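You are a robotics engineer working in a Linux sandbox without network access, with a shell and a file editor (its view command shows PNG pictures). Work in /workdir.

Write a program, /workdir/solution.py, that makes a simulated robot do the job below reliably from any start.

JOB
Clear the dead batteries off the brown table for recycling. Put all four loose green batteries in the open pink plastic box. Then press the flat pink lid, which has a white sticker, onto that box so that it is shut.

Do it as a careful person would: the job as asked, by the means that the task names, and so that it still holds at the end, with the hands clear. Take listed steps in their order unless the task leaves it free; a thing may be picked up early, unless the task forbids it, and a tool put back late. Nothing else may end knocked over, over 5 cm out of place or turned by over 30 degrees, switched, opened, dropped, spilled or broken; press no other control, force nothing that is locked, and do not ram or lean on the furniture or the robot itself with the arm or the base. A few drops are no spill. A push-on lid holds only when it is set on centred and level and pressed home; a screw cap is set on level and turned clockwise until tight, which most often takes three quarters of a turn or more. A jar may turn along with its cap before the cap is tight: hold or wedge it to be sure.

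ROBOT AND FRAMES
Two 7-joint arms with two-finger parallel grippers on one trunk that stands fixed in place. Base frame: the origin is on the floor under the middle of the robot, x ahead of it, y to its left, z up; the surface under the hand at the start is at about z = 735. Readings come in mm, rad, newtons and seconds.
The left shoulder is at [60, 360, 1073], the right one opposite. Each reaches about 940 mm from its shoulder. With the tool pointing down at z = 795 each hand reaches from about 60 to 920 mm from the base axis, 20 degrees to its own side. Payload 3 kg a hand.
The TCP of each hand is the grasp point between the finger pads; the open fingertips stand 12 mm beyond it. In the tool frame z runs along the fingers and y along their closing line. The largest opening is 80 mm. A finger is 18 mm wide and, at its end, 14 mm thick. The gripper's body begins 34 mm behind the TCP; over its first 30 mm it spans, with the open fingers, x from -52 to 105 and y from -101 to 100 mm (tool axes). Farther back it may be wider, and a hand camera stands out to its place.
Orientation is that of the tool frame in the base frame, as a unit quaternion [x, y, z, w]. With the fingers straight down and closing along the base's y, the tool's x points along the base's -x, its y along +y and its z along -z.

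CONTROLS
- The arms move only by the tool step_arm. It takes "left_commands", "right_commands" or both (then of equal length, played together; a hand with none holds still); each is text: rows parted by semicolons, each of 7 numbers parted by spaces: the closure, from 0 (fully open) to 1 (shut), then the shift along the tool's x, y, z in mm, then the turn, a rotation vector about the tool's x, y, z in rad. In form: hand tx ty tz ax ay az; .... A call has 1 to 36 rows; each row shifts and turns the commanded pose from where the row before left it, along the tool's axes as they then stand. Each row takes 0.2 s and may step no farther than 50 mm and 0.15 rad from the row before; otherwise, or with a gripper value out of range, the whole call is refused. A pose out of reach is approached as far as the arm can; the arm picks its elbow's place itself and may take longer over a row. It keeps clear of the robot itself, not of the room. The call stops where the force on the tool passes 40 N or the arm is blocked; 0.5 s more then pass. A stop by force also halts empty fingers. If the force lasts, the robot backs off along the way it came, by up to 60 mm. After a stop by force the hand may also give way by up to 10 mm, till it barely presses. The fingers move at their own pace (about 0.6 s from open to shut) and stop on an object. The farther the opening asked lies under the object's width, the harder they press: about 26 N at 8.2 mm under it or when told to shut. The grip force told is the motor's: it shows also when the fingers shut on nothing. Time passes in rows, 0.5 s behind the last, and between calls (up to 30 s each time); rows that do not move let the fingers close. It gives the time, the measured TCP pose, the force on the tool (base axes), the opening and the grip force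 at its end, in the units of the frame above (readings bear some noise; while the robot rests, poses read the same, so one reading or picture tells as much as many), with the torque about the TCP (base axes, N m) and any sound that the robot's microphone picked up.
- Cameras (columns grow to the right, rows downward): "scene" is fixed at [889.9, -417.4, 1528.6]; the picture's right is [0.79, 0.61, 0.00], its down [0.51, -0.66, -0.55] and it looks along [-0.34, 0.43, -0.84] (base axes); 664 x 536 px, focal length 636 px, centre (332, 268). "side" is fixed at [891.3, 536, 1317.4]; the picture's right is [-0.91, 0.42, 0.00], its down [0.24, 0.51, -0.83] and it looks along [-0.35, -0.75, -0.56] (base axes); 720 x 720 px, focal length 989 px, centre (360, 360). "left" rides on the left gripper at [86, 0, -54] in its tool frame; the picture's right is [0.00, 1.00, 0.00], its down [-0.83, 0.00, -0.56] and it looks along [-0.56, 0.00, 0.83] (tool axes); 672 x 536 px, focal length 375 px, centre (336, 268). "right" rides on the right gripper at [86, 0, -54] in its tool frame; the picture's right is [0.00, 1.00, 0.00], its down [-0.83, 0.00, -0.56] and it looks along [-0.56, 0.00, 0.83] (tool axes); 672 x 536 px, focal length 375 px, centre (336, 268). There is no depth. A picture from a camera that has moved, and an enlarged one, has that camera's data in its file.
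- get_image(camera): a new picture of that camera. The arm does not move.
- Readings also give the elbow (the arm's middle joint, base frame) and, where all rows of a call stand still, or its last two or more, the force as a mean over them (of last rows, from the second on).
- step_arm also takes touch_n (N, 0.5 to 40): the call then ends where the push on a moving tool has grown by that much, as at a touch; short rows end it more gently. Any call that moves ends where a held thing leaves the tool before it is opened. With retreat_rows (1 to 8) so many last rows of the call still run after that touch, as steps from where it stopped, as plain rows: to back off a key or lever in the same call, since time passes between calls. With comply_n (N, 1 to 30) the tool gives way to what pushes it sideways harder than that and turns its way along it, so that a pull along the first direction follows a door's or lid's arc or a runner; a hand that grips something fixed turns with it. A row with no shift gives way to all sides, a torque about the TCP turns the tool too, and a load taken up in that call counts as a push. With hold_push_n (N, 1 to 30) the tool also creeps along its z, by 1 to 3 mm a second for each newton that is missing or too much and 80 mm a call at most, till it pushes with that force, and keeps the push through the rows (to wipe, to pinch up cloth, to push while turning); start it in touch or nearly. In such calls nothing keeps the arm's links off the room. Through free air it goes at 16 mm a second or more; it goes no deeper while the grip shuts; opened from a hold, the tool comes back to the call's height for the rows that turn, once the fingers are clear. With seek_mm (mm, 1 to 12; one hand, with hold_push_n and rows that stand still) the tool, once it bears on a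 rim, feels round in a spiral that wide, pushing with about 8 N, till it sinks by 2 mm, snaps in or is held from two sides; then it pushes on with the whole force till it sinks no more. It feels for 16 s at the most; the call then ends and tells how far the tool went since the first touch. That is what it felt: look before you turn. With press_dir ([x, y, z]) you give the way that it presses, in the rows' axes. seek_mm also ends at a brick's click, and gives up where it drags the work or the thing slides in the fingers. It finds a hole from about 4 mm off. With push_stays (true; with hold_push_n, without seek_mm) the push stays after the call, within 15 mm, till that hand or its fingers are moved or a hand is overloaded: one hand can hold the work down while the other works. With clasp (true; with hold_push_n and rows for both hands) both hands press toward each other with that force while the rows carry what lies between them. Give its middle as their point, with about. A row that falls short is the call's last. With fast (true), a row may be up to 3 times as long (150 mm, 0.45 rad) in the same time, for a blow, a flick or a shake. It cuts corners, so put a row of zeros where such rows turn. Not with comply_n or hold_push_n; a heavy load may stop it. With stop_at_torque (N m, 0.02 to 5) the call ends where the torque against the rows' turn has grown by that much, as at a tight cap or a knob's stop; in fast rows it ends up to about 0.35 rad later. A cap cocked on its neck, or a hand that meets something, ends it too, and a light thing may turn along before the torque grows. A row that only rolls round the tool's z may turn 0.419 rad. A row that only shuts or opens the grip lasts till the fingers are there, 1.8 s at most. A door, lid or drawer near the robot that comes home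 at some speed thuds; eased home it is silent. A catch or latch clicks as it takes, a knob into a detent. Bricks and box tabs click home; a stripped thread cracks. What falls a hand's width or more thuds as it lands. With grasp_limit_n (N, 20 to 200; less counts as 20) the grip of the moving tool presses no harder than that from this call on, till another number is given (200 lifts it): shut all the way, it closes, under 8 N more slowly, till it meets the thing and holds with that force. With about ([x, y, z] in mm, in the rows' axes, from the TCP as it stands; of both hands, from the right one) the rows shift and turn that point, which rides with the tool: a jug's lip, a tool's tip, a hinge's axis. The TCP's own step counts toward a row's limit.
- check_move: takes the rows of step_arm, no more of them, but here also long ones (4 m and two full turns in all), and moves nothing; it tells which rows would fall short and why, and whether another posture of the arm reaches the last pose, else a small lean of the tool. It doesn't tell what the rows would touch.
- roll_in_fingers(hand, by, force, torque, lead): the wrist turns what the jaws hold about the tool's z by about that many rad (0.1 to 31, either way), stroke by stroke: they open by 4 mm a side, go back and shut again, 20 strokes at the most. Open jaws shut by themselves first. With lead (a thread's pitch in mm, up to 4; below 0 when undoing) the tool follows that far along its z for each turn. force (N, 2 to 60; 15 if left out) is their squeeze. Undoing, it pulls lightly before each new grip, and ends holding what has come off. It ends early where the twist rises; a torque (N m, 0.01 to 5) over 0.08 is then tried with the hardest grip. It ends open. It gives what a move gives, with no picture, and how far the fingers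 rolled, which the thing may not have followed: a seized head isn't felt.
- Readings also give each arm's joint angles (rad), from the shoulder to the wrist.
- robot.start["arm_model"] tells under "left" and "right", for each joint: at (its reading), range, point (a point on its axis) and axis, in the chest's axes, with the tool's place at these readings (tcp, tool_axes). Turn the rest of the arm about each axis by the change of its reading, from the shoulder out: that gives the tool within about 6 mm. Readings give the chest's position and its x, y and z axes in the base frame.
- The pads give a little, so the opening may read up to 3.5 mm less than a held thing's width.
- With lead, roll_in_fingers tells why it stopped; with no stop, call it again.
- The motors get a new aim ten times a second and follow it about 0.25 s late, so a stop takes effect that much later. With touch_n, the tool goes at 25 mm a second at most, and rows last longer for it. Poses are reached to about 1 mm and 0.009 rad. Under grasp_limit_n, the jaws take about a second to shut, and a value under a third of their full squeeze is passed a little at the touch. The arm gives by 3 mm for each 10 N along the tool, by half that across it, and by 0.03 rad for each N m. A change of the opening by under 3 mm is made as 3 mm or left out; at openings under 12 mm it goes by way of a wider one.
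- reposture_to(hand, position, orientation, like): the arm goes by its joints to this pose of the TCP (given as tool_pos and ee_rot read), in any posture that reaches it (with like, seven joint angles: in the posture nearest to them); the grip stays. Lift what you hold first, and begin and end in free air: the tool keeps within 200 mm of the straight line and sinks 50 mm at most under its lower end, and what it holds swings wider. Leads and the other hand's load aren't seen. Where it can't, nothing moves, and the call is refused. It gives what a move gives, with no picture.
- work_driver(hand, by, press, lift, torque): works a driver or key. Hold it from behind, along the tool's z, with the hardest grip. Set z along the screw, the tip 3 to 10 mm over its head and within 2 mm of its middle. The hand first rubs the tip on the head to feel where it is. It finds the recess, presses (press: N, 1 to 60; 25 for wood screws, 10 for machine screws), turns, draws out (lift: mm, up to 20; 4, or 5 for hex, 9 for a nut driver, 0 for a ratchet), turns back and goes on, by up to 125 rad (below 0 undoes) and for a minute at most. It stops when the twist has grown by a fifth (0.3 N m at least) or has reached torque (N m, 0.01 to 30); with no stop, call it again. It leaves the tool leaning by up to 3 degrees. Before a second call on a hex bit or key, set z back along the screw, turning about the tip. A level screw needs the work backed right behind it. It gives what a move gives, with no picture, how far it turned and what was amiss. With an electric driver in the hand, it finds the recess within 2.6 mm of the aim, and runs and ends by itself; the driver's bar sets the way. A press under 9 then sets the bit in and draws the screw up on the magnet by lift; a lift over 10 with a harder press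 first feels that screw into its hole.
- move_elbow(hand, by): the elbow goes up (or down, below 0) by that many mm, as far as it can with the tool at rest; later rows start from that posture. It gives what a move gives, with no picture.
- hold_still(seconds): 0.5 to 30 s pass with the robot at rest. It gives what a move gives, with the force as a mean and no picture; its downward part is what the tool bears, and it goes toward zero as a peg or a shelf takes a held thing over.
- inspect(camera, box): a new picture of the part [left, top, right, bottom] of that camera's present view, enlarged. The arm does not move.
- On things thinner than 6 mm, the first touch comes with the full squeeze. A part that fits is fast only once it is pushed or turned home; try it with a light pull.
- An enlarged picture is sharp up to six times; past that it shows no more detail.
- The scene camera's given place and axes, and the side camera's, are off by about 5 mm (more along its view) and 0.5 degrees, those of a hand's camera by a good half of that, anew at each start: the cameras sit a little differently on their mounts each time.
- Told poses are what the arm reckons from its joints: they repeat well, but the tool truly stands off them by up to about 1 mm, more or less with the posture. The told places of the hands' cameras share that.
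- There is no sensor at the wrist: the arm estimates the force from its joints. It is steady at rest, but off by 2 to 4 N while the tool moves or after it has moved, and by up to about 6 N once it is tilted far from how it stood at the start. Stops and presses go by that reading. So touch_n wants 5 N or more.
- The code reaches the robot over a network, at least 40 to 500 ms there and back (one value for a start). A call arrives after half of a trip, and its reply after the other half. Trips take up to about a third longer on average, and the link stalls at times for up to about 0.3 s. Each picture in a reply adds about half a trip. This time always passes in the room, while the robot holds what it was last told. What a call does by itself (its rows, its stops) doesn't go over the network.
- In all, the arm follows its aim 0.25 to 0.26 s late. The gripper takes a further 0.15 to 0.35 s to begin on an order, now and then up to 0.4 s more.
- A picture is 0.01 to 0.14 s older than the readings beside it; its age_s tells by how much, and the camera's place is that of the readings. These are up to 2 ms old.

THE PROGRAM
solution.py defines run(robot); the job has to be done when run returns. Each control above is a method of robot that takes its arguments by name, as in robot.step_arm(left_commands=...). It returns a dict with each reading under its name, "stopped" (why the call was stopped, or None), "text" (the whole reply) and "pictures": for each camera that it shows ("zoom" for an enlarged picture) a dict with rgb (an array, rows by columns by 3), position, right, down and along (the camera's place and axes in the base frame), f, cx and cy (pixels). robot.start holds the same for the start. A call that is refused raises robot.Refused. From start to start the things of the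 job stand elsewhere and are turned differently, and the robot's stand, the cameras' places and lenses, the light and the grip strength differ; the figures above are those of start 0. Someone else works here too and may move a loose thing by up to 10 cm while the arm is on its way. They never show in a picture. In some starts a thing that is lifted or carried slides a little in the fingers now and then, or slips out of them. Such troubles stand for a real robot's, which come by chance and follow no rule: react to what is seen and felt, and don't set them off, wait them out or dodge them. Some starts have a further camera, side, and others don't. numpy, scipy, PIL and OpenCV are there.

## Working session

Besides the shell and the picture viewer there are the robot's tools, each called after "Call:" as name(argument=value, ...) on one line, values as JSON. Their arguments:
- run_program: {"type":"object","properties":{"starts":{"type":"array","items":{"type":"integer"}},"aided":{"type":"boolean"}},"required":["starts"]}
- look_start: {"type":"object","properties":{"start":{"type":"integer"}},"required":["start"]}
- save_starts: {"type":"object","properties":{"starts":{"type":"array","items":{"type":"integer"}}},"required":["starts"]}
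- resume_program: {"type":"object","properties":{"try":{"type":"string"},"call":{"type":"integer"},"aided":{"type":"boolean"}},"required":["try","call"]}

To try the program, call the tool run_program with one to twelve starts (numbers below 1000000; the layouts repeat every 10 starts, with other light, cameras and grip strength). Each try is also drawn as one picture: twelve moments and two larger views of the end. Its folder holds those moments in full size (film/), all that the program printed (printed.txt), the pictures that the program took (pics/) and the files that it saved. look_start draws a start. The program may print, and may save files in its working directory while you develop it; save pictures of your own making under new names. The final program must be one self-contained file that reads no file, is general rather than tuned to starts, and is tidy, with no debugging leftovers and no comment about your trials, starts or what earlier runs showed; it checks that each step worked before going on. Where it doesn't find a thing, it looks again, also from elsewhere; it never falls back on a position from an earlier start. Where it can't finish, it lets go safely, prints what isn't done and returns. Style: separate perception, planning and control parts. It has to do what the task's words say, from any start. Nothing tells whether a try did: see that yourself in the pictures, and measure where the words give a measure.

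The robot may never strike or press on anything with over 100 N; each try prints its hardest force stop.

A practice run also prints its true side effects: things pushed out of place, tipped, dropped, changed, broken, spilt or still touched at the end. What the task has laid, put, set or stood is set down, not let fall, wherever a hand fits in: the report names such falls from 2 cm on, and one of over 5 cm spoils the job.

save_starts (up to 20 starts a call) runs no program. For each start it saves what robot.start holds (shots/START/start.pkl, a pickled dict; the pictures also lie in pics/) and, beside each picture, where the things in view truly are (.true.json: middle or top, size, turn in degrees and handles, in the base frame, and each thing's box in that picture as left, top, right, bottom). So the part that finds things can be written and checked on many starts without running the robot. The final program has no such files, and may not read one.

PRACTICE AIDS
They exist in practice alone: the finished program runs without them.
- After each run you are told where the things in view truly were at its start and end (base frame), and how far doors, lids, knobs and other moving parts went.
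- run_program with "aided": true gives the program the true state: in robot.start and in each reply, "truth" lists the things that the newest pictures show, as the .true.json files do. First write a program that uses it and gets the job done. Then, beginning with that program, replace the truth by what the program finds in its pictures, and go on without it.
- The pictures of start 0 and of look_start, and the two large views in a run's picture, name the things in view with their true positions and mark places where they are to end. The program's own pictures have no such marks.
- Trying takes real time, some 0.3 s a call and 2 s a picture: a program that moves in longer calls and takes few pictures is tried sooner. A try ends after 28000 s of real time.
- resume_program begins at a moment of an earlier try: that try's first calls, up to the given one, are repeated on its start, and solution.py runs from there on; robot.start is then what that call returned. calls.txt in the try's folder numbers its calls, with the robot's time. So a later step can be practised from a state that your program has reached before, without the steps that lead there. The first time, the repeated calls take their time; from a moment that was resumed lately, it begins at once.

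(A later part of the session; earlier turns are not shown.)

```bash
cd /workdir; cut -c1-220 runs/010_start22/printed.txt | sed -n '1,110p' | grep -v "^ *grip_\|calibrate"; grep -n "Looking" runs/010_*/printed.txt
```

```text
  1   2.0s left  n7  [ 520.1  170.1 1050.4] yaw -0.1 lean [0.1 0.1] gap 80.0 F [-0.3 -1.3  0.9]   
  2 LOOK left
       find_lid (678.6,150.9,90.0d q1.00) err[1.4 0.9 0.0d]
       find_box (579.6,-22.0,86.5d q1.00) err[0.4 1.0 0.5d]
       loose_batteries (494.5,31.0,178.9d q0.95) err[0.5 1.0 -1.1d] (541.8,128.3,69.4d q0.92) err[-0.7 2.3 -0.6d] (681.7,-145.3,46.7d q0.92) err[1.3 2.7 1.7d]
  3   4.9s right n5  [ 520.2 -170.  1050.2] yaw 0.1 lean [0.1 0. ] gap 80.0 F [-0.4 -2.8 -0.7]   
  4 LOOK right
       find_lid (676.5,148.5,89.9d q1.00) err[3.5 -1.5 -0.1d]
       find_box (578.2,-22.7,86.6d q1.00) err[1.8 0.3 0.6d]
       loose_batteries (493.2,29.9,-179.6d q0.85) err[1.8 -0.1 0.4d] (545.0,-158.6,-160.1d q0.91) err[1.0 0.4 -0.1d] (539.0,127.3,69.6d q0.91) err[2.0 1.3 -0.4d] (679.2,-146.3,-135.1d q0.87) err[3.8 1.7 -0.1d]
  5   8.5s left  n9  [398.7 400.  999.7] yaw 0.2 lean [-0.2 -0.1] gap 80.0 F [ 0.6 -0.8  0.7]   
  6  10.9s right n9  [ 545.  -159.   802.4] yaw 19.9 lean [-0.1 -0.2] gap 31.9 F [ 0.2 -1.6 -0.5]   
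  7 LOOK right
       loose_batteries (545.7,-158.2,-160.0d q0.94) err[-0.0 0.9 0.0d]
  8  12.2s right n2  [ 546.2 -158.3  787.2] yaw 19.9 lean [0.1 0.2] gap 31.9 F [-0.7 -0.6  0. ]   
  9  15.6s right n14 [ 545.1 -157.6  747.3] yaw 19.9 lean [0.1 0.2] gap 31.9 F [ 0.5 -1.7  0.9] {'touch_n': 6.0} stopped in row 14 (right hand): the force on the tool changed by as much as was asked; the commanded pose n
 10  16.4s right n1  [ 545.1 -157.6  747.3] yaw 19.9 lean [0.1 0.2] gap 31.9 F [ 0.5 -1.8  0.8]   
 11  17.6s right n1  [ 545.1 -157.5  747.2] yaw 19.9 lean [-0.1 -0.2] gap 13.2 F [-0.1 -1.9  0.5]   
 12  19.0s right n4  [ 545.7 -158.2  793.1] yaw 19.8 lean [-0.1 -0.2] gap 13.2 F [-1.  -1.7 -1.3]   
 13  20.8s right n6  [579.1 -22.  838.4] yaw -3.0 lean [0.  0.5] gap 13.2 F [-1.6 -2.5 -0.3]   
 14 LOOK right
       INHAND [-0.9 -0.   5.4] tilt 90
       find_box (579.7,-22.7,86.6d q1.00) err[0.3 0.2 0.6d]
       batteries_in_box  TRUE [ 0.8 -0.3] z833
       plan_slot [-26. -26.]
 15  22.4s right n3  [577.6 -49.7 791.9] yaw -3.9 lean [ 0.2 -0.2] gap 13.2 F [-1.2 -0.9  0.9]   
 16  26.4s right n17 [578.9 -47.5 750.9] yaw -3.4 lean [-0.1  0. ] gap 13.2 F [-0.5 -2.6  4.8] {'touch_n': 6.0}  
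 17  27.3s right n1  [579.  -47.5 750.9] yaw -3.4 lean [-0.1  0. ] gap 18.2 F [-1.4 -1.2  1.3]  stopped in row 1 (right hand): the force on the tool passed its limit at 40 N (the readings are from after the 
 18  28.7s right n4  [578.8 -47.2 802.8] yaw -3.4 lean [-0.1  0. ] gap 18.2 F [-1.4 -1.  -0.7]   
 19  29.9s right n3  [579.3 -23.1 837.4] yaw -3.6 lean [ 0.1 -0. ] gap 18.2 F [-1.1 -0.8 -1.3]   
 20 LOOK right
       find_box (580.2,-22.5,86.6d q1.00) err[0.8 0.5 -0.4d]
       batteries_in_box [-25.1  -1.5]/-1d/q0.93 TRUE [-25.4  -2.3] z746
 21  31.9s right n5  [494.9  31.7 801.9] yaw -1.1 lean [ 0.1 -0. ] gap 32.2 F [-0.4 -1.8  0.4]   
 22 LOOK right
       loose_batteries (494.4,30.6,-180.0d q0.95) err[0.6 0.6 0.0d]
 23  33.2s right n2  [494.   30.2 787.6] yaw 0.2 lean [0. 0.] gap 32.2 F [-1.3 -1.3  0.1]   
 24  36.8s right n14 [495.3  30.3 746.9] yaw 0.2 lean [0. 0.] gap 32.2 F [-0.1 -1.6  1.8] {'touch_n': 6.0} stopped in row 14 (right hand): the force on the tool changed by as much as was asked; the commanded pose now  
 25  37.6s right n1  [495.4  30.4 746.9] yaw 0.2 lean [0. 0.] gap 32.2 F [-0.2 -1.6  1.7]   
 26  38.9s right n1  [495.5  30.3 746.9] yaw -0.2 lean [0. 0.] gap 13.2 F [-0.2 -0.6  1.6]   
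 27  40.3s right n4  [495.   31.1 793.2] yaw -0.1 lean [0. 0.] gap 13.1 F [-0.4 -1.  -1.2]   
 28  42.0s right n5  [580.2 -22.9 838.3] yaw -3.6 lean [0. 0.] gap 13.1 F [-0.3 -0.8 -2.2]   
 29 LOOK right
       INHAND [ 0.2 -0.1  5.3] tilt 90
       find_box (580.4,-22.6,86.6d q1.00) err[0.6 0.3 -0.4d]
       batteries_in_box [-24.6  -1.8]/-1d/q0.94 TRUE [-25.3  -2.1] z746 [-0.4  0.4] z833
       plan_slot [ 10.8 -19.7]
 30  43.6s right n3  [580.9 -11.7 791.7] yaw -3.4 lean [0. 0.] gap 13.1 F [-1.2 -2.7 -0.6]   
 31  47.8s right n17 [581.2 -11.8 751. ] yaw -3.6 lean [0. 0.] gap 13.1 F [-0.6 -2.   1.2] {'touch_n': 6.0} stopped in row 17 (right hand): the force on the tool changed by as much as was asked; the commanded pose now  
 32  50.2s right n9  [579.  -41.8 752. ] yaw -3.0 lean [0. 0.] gap 13.1 F [ 0.  -0.3 -1.8] {'touch_n': 12.0}  
 33  51.4s right n1  [579.4 -41.9 751.8] yaw -2.9 lean [-0.1  0. ] gap 18.1 F [ 0.  -0.2 -1.1]   
 34  52.8s right n4  [579.  -42.3 803.1] yaw -2.9 lean [-0.1  0. ] gap 18.1 F [-0.6 -1.4 -1.6]   
 35  54.0s right n3  [580.9 -22.  836.7] yaw -3.4 lean [-0.1  0. ] gap 18.1 F [-1.  -1.3 -1.2]   
 36 LOOK right
       find_box (580.2,-22.9,86.6d q1.00) err[0.8 0.0 0.6d]
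       batteries_in_box [-50.1  -1.6]/-1d/q0.93 [-19.7   0.4]/-0d/q0.92 TRUE [-51.   -2.8] z746 [-20.1   0. ] z746
 37  56.7s right n8  [ 681.6 -146.8  802.6] yaw 46.7 lean [-0.1 -0.2] gap 32.2 F [-1.6 -0.2  0.7]   
 38 LOOK right
       loose_batteries (682.4,-147.6,45.3d q0.92) err[0.2 0.7 0.3d]
 39  57.9s right n2  [ 682.2 -146.9  787.9] yaw 45.3 lean [ 0.  -0.1] gap 32.2 F [-0.6 -1.4  0. ]   
 40  61.5s right n14 [ 682.7 -148.   747.1] yaw 45.3 lean [0.2 0.3] gap 32.2 F [-1.1 -1.6 -0.1] {'touch_n': 6.0} stopped in row 14 (right hand): the force on the tool changed by as much as was asked; the commanded pose n
 41  62.3s right n1  [ 682.8 -148.   747.1] yaw 45.3 lean [0.2 0.3] gap 32.2 F [-1.3 -1.7  0.1]   
 42  63.5s right n1  [ 682.8 -148.   747.1] yaw 45.3 lean [0.2 0.3] gap 13.1 F [-1.  -1.7 -0.1]   
 43  64.9s right n4  [ 682.1 -147.6  793. ] yaw 45.3 lean [0.2 0.3] gap 13.1 F [-1.4 -2.5 -2.5]   
 44  67.1s right n8  [580.9 -22.  836.9] yaw -3.3 lean [ 0.1 -0. ] gap 13.1 F [-0.1 -1.6 -1.4]   
 45 LOOK right
       INHAND [-0.2 -1.   4.9] tilt 90
       find_box (580.3,-22.5,86.5d q1.00) err[0.7 0.4 0.5d]
       batteries_in_box [-50.5  -1.7]/-1d/q0.94 [-19.8   0.4]/-0d/q0.92 TRUE [-51.4  -2.8] z746 [-0.4 -0.7] z832 [-20.5   0.1] z746
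       plan_slot [15.4 -5.7]
 46  68.7s right n3  [581.1  -7.9 792.7] yaw -3.6 lean [-0.1 -0.1] gap 13.1 F [-1.6 -0.8  0. ]   
 47  73.0s right n17 [582.   -6.9 751. ] yaw -3.6 lean [-0.2  0. ] gap 13.1 F [ 0.  -1.5 -0.7] {'touch_n': 6.0} stopped in row 17 (right hand): the force on the tool changed by as much as was asked; the commanded pose no
 48  75.0s right n7  [579.3 -28.7 751.9] yaw -3.7 lean [ 0.3 -0.2] gap 13.1 F [-0.3 -1.1 -0.4] {'touch_n': 12.0}  
 49  76.5s right n1  [579.2 -28.7 752. ] yaw -3.7 lean [ 0.3 -0.2] gap 18.1 F [-0.3 -1.1 -0.2]   
 50  77.9s right n4  [578.9 -28.5 802.7] yaw -3.7 lean [ 0.3 -0.2] gap 18.1 F [-1.7 -1.3 -1.2]   
 51  79.1s right n3  [580.6 -23.7 837.3] yaw -3.1 lean [-0.1  0.3] gap 18.1 F [ 0.  -2.1 -0.6]   
 52 LOOK right
       find_box (580.2,-24.7,86.6d q1.00) err[0.8 0.2 -0.4d]
       batteries_in_box [-37.3  -0.1]/-2d/q0.85 [-52.4  -1.9]/-1d/q0.86 [-5.6  0.9]/0d/q0.92 TRUE [-51.2  -1.8] z746 [-6.3  0.9] z746 [-37.3   0. ] z746
 53  82.5s right n11 [541.3 128.5 801.6] yaw 69.4 lean [ 0.1 -0.1] gap 32.2 F [-0.7 -3.3 -0.7]   
 54 LOOK right
       loose_batteries (540.5,127.2,70.0d q0.93) err[-1.0 1.0 0.0d]
 55  83.8s right n2  [541.3 127.3 787.5] yaw 69.8 lean [ 0.2 -0. ] gap 32.2 F [-1.  -1.9  0.4]   
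 56  87.4s right n14 [540.7 126.9 747.2] yaw 70.3 lean [0. 0.] gap 32.2 F [-1.5 -1.6  0.8] {'touch_n': 6.0} stopped in row 14 (right hand): the force on the tool changed by as much as was asked; the commanded pose now  
 57  88.2s right n1  [540.7 126.9 747.3] yaw 70.3 lean [ 0.1 -0.1] gap 32.2 F [-1.7 -1.7  1. ]   
 58  89.4s right n1  [540.7 126.9 747.2] yaw 70.3 lean [ 0.1 -0.1] gap 13.2 F [-1.9 -1.7  0.8]   
 59  90.8s right n4  [540.4 127.  792.9] yaw 70.3 lean [0. 0.] gap 13.2 F [-0.6 -1.1 -1.1]   
 60  93.8s right n11 [580.3 -25.3 837.9] yaw -3.7 lean [-0.2  0. ] gap 13.2 F [-1.5 -1.9 -0.9]   
 61 LOOK right
       INHAND [-0.7  0.3  4.9] tilt 90
       find_box (580.0,-25.0,86.6d q1.00) err[1.0 -0.1 -0.4d]
       batteries_in_box [-50.2  -1.5]/-2d/q0.85 [-35.2   0. ]/-2d/q0.88 [-6.1  1.2]/-0d/q0.93 TRUE [-50.9  -2. ] z746 [ 0.1 -1. ] z833 [-6.   0.6] z746 [-37.   -0.2] z746
       plan_slot [26. 26.]
 62  95.6s right n3  [581.3   1.1 792.3] yaw -3.2 lean [-0.1  0.1] gap 13.2 F [-1.4 -1.5 -1. ]   
 63  99.8s right n17 [582.2   0.9 751.1] yaw -3.2 lean [ 0.3 -0.1] gap 13.2 F [ 0.3 -2.7  0.8] {'touch_n': 6.0} stopped in row 17 (right hand): the force on the tool changed by as much as was asked; the commanded pose no
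 64 101.3s right n1  [581.1   1.1 751. ] yaw -3.2 lean [ 0.3 -0.1] gap 18.2 F [-0.1 -1.9  0.3]   
 65 102.7s right n4  [581.3   1.3 801.6] yaw -3.2 lean [ 0.3 -0.1] gap 18.2 F [-0.9 -0.5 -1. ]   
 66 103.9s right n3  [580.  -25.4 838.3] yaw -3.7 lean [-0.2  0. ] gap 18.2 F [-0.5 -0.9 -1.5]   
 67 LOOK right
       find_box (580.4,-24.1,86.6d q1.00) err[0.6 -0.2 -0.4d]
       batteries_in_box [-37.3   0.2]/-2d/q0.85 [-52.4  -1.9]/-1d/q0.86 [-8.7  0.5]/1d/q0.91 [23.1  0.5]/-0d/q0.93 TRUE [-50.8  -2.6] z746 [23.1  0.8] z746 [-8.9 -0.1] z746 [-37.    0.2] z746
       choose_closer ('left', 0.0, np.True_)
 68 108.7s right n14 [ 401.2 -399.3  999.2] yaw 0.3 lean [ 0.1 -0.1] gap 18.2 F [-1.1 -1.2 -0.3]   
 69 112.7s left  n16 [580.5 -23.6 792.9] yaw -93.4 lean [-0.  -0.2] gap 80.0 F [-1.  -0.9  1.5]   
runs/010_start20/printed.txt:123:Looking again, because something slipped out of the left hand.
```

View /workdir/runs/010_start22/film.png

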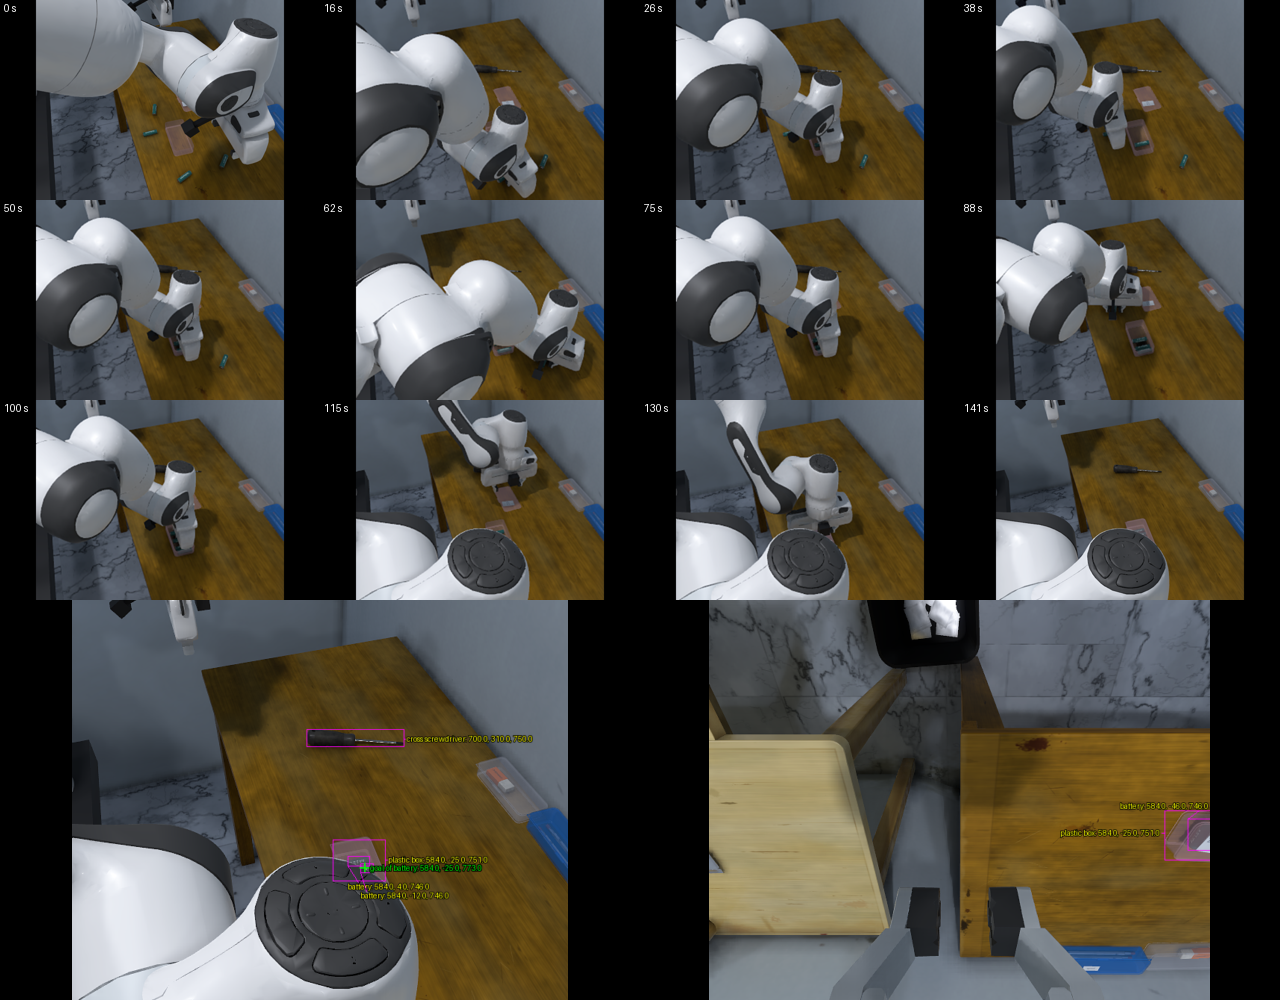

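```bash
cd /workdir; cut -c1-220 runs/010_start20/printed.txt | sed -n '100,165p' | grep -v "calibrate"; ls runs/010_start20 ; grep -n "" runs/010_start20/calls.txt | sed -n '8,12p' | cut -c1-600
```

```text
 62 100.1s right n3  [ 735.  -102.1  792.2] yaw 80.3 lean [ 0.1 -0.1] gap 13.1 F [ 1.7 -0.3 -0.4]   
 63 104.5s right n17 [ 734.3 -100.9  751. ] yaw 80.3 lean [-0.  -0.2] gap 13.1 F [ 1.  -1.4  0.6] {'touch_n': 6.0} stopped in row 17 (right hand): the force on the tool changed by as much as was asked; the commanded pose
 64 105.8s right n1  [ 733.6 -101.   751.1] yaw 80.3 lean [-0.  -0.2] gap 18.2 F [ 0.6 -1.9  0.6]   
 65 107.2s right n4  [ 733.6 -101.3  802.2] yaw 80.3 lean [-0.  -0.2] gap 18.2 F [ 0.9 -0.7 -3. ]   
 66 108.5s right n3  [ 759.3 -105.5  837.5] yaw 80.3 lean [-0.  -0.2] gap 18.2 F [ 0.8 -0.7 -2.6]   
 67 LOOK right
       find_box (758.7,-105.4,170.1d q1.00) err[-0.6 0.4 0.1d]
       batteries_in_box [26.1  0.3]/1d/q0.94 [-50.1  -0.1]/-0d/q0.86 [-20.3   0.8]/-1d/q0.86 [-35.2  -1.3]/-1d/q0.86 TRUE [-51.2   0.8] z746 [-19.8   1.2] z746 [25.   0.9] z746 [-36.5  -1.7] z746
       choose_closer ('right', 0.0, False)
 68 113.2s right n16 [ 398.6 -399.1  998.1] yaw -0.3 lean [0.  0.3] gap 18.2 F [ 1.6 -0.8 -0.9]   
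 69 117.2s left  n16 [775.1  99.3 802. ] yaw -90.2 lean [-0.2  0. ] gap 80.0 F [-1.1  0.4  0.2]   
 70 LOOK left
       find_lid (779.8,99.1,89.8d q0.92) err[-0.9 -0.2 -0.2d]
       grip_lid xy [777.8  99.1] open 80 width 74 room 2.9
 71 118.8s left  n2  [777.4  99.4 787.8] yaw -90.1 lean [-0.2  0. ] gap 80.0 F [-1.4 -0.3 -0.8]   
 72 122.3s left  n14 [779.   99.5 747.1] yaw -90.1 lean [-0.2  0. ] gap 79.8 F [-1.7  0.2  1.8] {'touch_n': 6.0} stopped in row 14 (left hand): the force on the tool changed by as much as was asked; the commanded pose no
 73 123.2s left  n1  [779.   99.5 747.1] yaw -90.1 lean [-0.2  0. ] gap 79.8 F [-1.6  0.1  1.9]   
 74 124.9s left  n1  [778.7  99.6 747.4] yaw -90.4 lean [0.3 0.2] gap 73.0 F [-2.1 -0.8 -0.6]   
 75 126.3s left  n4  [779.2  99.9 792.3] yaw -90.4 lean [0.3 0.2] gap 73.0 F [-1.9 -0.4 -0.3]   
 76 LOOK left
       find_hold base [-1.   1.9 14.3] room [781.2  99.  778. ] ypr [-90.3  -0.1  -0.6] (781.2,99.0,-90.3d q0.00) err[-1.0 -0.8 -0.3d][([780.0, 100.0, 781.0], 1)]
       free_place [ 612.5 -105. ]
 77 128.0s left  n14 [746.3  59.3 793.5] yaw -72.8 lean [ 0.2 -0.1] gap 23.0 F [-1.7 -0.1 -0.5]  stopped in row 3 (left hand): the held thing left the tool; the commanded pose is now the measured one 
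Looking again, because something slipped out of the left hand.
 78 131.0s left  n12 [ 519.8  170.  1049.2] yaw -0.0 lean [-0.1  0. ] gap 80.0 F [-0.3 -0.2 -0.5]   
 79 LOOK left
       find_lid (753.4,80.0,101.9d q0.97) err[3.5 0.6 -0.1d]
       find_box (756.7,-105.6,170.1d q1.00) err[2.3 0.4 0.1d]
       loose_batteries 
 80 134.6s right n9  [ 520.4 -170.3 1050.4] yaw -0.0 lean [0.  0.1] gap 80.0 F [ 1.4 -1.2 -1.4]   
 81 LOOK right
       find_lid (751.9,77.6,101.6d q1.00) err[5.0 -1.8 -0.4d]
       find_box (755.0,-105.7,170.0d q1.00) err[4.0 0.3 0.0d]
       loose_batteries 
       choose_closer ('right', 0.0, False)
 82 138.2s right n9  [ 398.6 -399.3 1000.5] yaw -0.1 lean [0.  0.2] gap 80.0 F [ 3.2  0.8 -1.5]   
 83 141.3s left  n12 [753.6  79.8 802.5] yaw -78.4 lean [0.2 0. ] gap 80.0 F [-2.3  0.2  1.3]   
 84 LOOK left
       find_lid (756.5,79.1,101.6d q0.91) err[-0.2 -0.6 -0.4d]
       grip_lid xy [754.5  78.7] open 80 width 74 room 2.9
 85 142.8s left  n2  [754.7  78.8 788.2] yaw -78.3 lean [0.2 0. ] gap 80.0 F [-2.1  0.4  0.1]   
 86 147.0s left  n15 [755.8  78.6 747. ] yaw -78.3 lean [0. 0.] gap 79.8 F [-0.9  0.2  1. ] {'touch_n': 6.0} stopped in row 15 (left hand): the force on the tool changed by as much as was asked; the commanded pose now l 
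 87 147.9s left  n1  [755.   77.9 747. ] yaw -78.3 lean [0. 0.] gap 80.0 F [-0.8  0.3  1.1]   
 88 149.7s left  n1  [755.   78.7 747.3] yaw -78.3 lean [0. 0.] gap 73.0 F [-0.7  0.2  1.3]   
 89 151.2s left  n4  [755.1  78.9 792.4] yaw -78.3 lean [0. 0.] gap 73.0 F [-1.  -0.6 -0.1]   
 90 LOOK left
       find_hold base [-0.8  2.  14.2] room [757.2  78.5 778.2] ypr [-78.2  -0.1  -0.8] (757.2,78.5,-78.2d q0.00) err[-0.9 0.1 -0.2d][([755.0, 79.0, 782.0], 1)]
       free_place [632.5   2.5]
 91 154.6s left  n12 [632.9   2.3 792.4] yaw 0.1 lean [0. 0.] gap 73.0 F [-1.6 -1.8  0.5]   
 92 159.2s left  n18 [632.2   1.7 747.5] yaw 0.2 lean [0. 0.] gap 73.0 F [ 0.3 -0.6  0.3] {'touch_n': 6.0} stopped in row 18 (left hand): the force on the tool changed by as much as was asked; the commanded pose now l 
 93 160.4s left  n1  [632.2   1.7 747.5] yaw 0.2 lean [0. 0.] gap 80.0 F [ 0.3 -0.7 -0.1]   
 94 161.9s left  n4  [631.8   1.6 802.3] yaw 0.2 lean [-0.   0.1] gap 80.0 F [-0.5  0.3 -1.2]   
       choose_closer ('right', 0.0, np.True_)
 95 165.8s left  n16 [402.3 402.3 998.7] yaw -0.2 lean [-0.3 -0.2] gap 80.0 F [-0.3  0.1 -0.4]   
 96 169.8s right n16 [ 756.4 -106.   792.2] yaw -10.0 lean [0.  0.2] gap 80.0 F [0.7 0.3 0.1]   
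 97 LOOK right
       find_box (759.2,-105.1,170.2d q1.00) err[-0.0 1.0 0.2d]
 98 172.1s right n6  [632.9   3.  802.1] yaw -0.0 lean [-0.1 -0.1] gap 80.0 F [ 0.5 -0.5 -1.5]   
 99 LOOK right
       find_lid (631.9,4.1,0.3d q0.96) err[0.1 0.1 0.3d]
       grip_lid xy [631.9   2.1] open 80 width 74 room 2.9
100 173.7s right n2  [632.2   1.6 787.4] yaw 0.5 lean [-0.1 -0.1] gap 80.0 F [ 1.3 -1.8 -0.9]   
101 177.3s right n14 [632.5   2.3 747.6] yaw -0.0 lean [0.3 0.1] gap 80.0 F [ 1.6 -1.   0.6] {'touch_n': 6.0} stopped in row 14 (right hand): the force on the tool changed by as much as was asked; the commanded pose now 
102 178.2s right n1  [632.5   2.3 747.6] yaw -0.0 lean [0.3 0.1] gap 80.0 F [ 1.4 -1.1  0.9]   
103 179.9s right n1  [632.5   2.2 747.5] yaw 0.5 lean [0.3 0.1] gap 73.0 F [ 1.1 -1.3  0.1]   
104 181.4s right n4  [632.2   2.3 792.7] yaw 0.5 lean [0.3 0.1] gap 73.0 F [ 1.4 -0.2 -1.6]   
calls.txt
film
film.png
pics
printed.txt
solution.py
views.pkl
8:8 12.1 s step_arm
9:9 15.7 s step_arm
10:10 16.6 s step_arm
11:11 17.8 s step_arm
12:12 19.2 s step_arm
```

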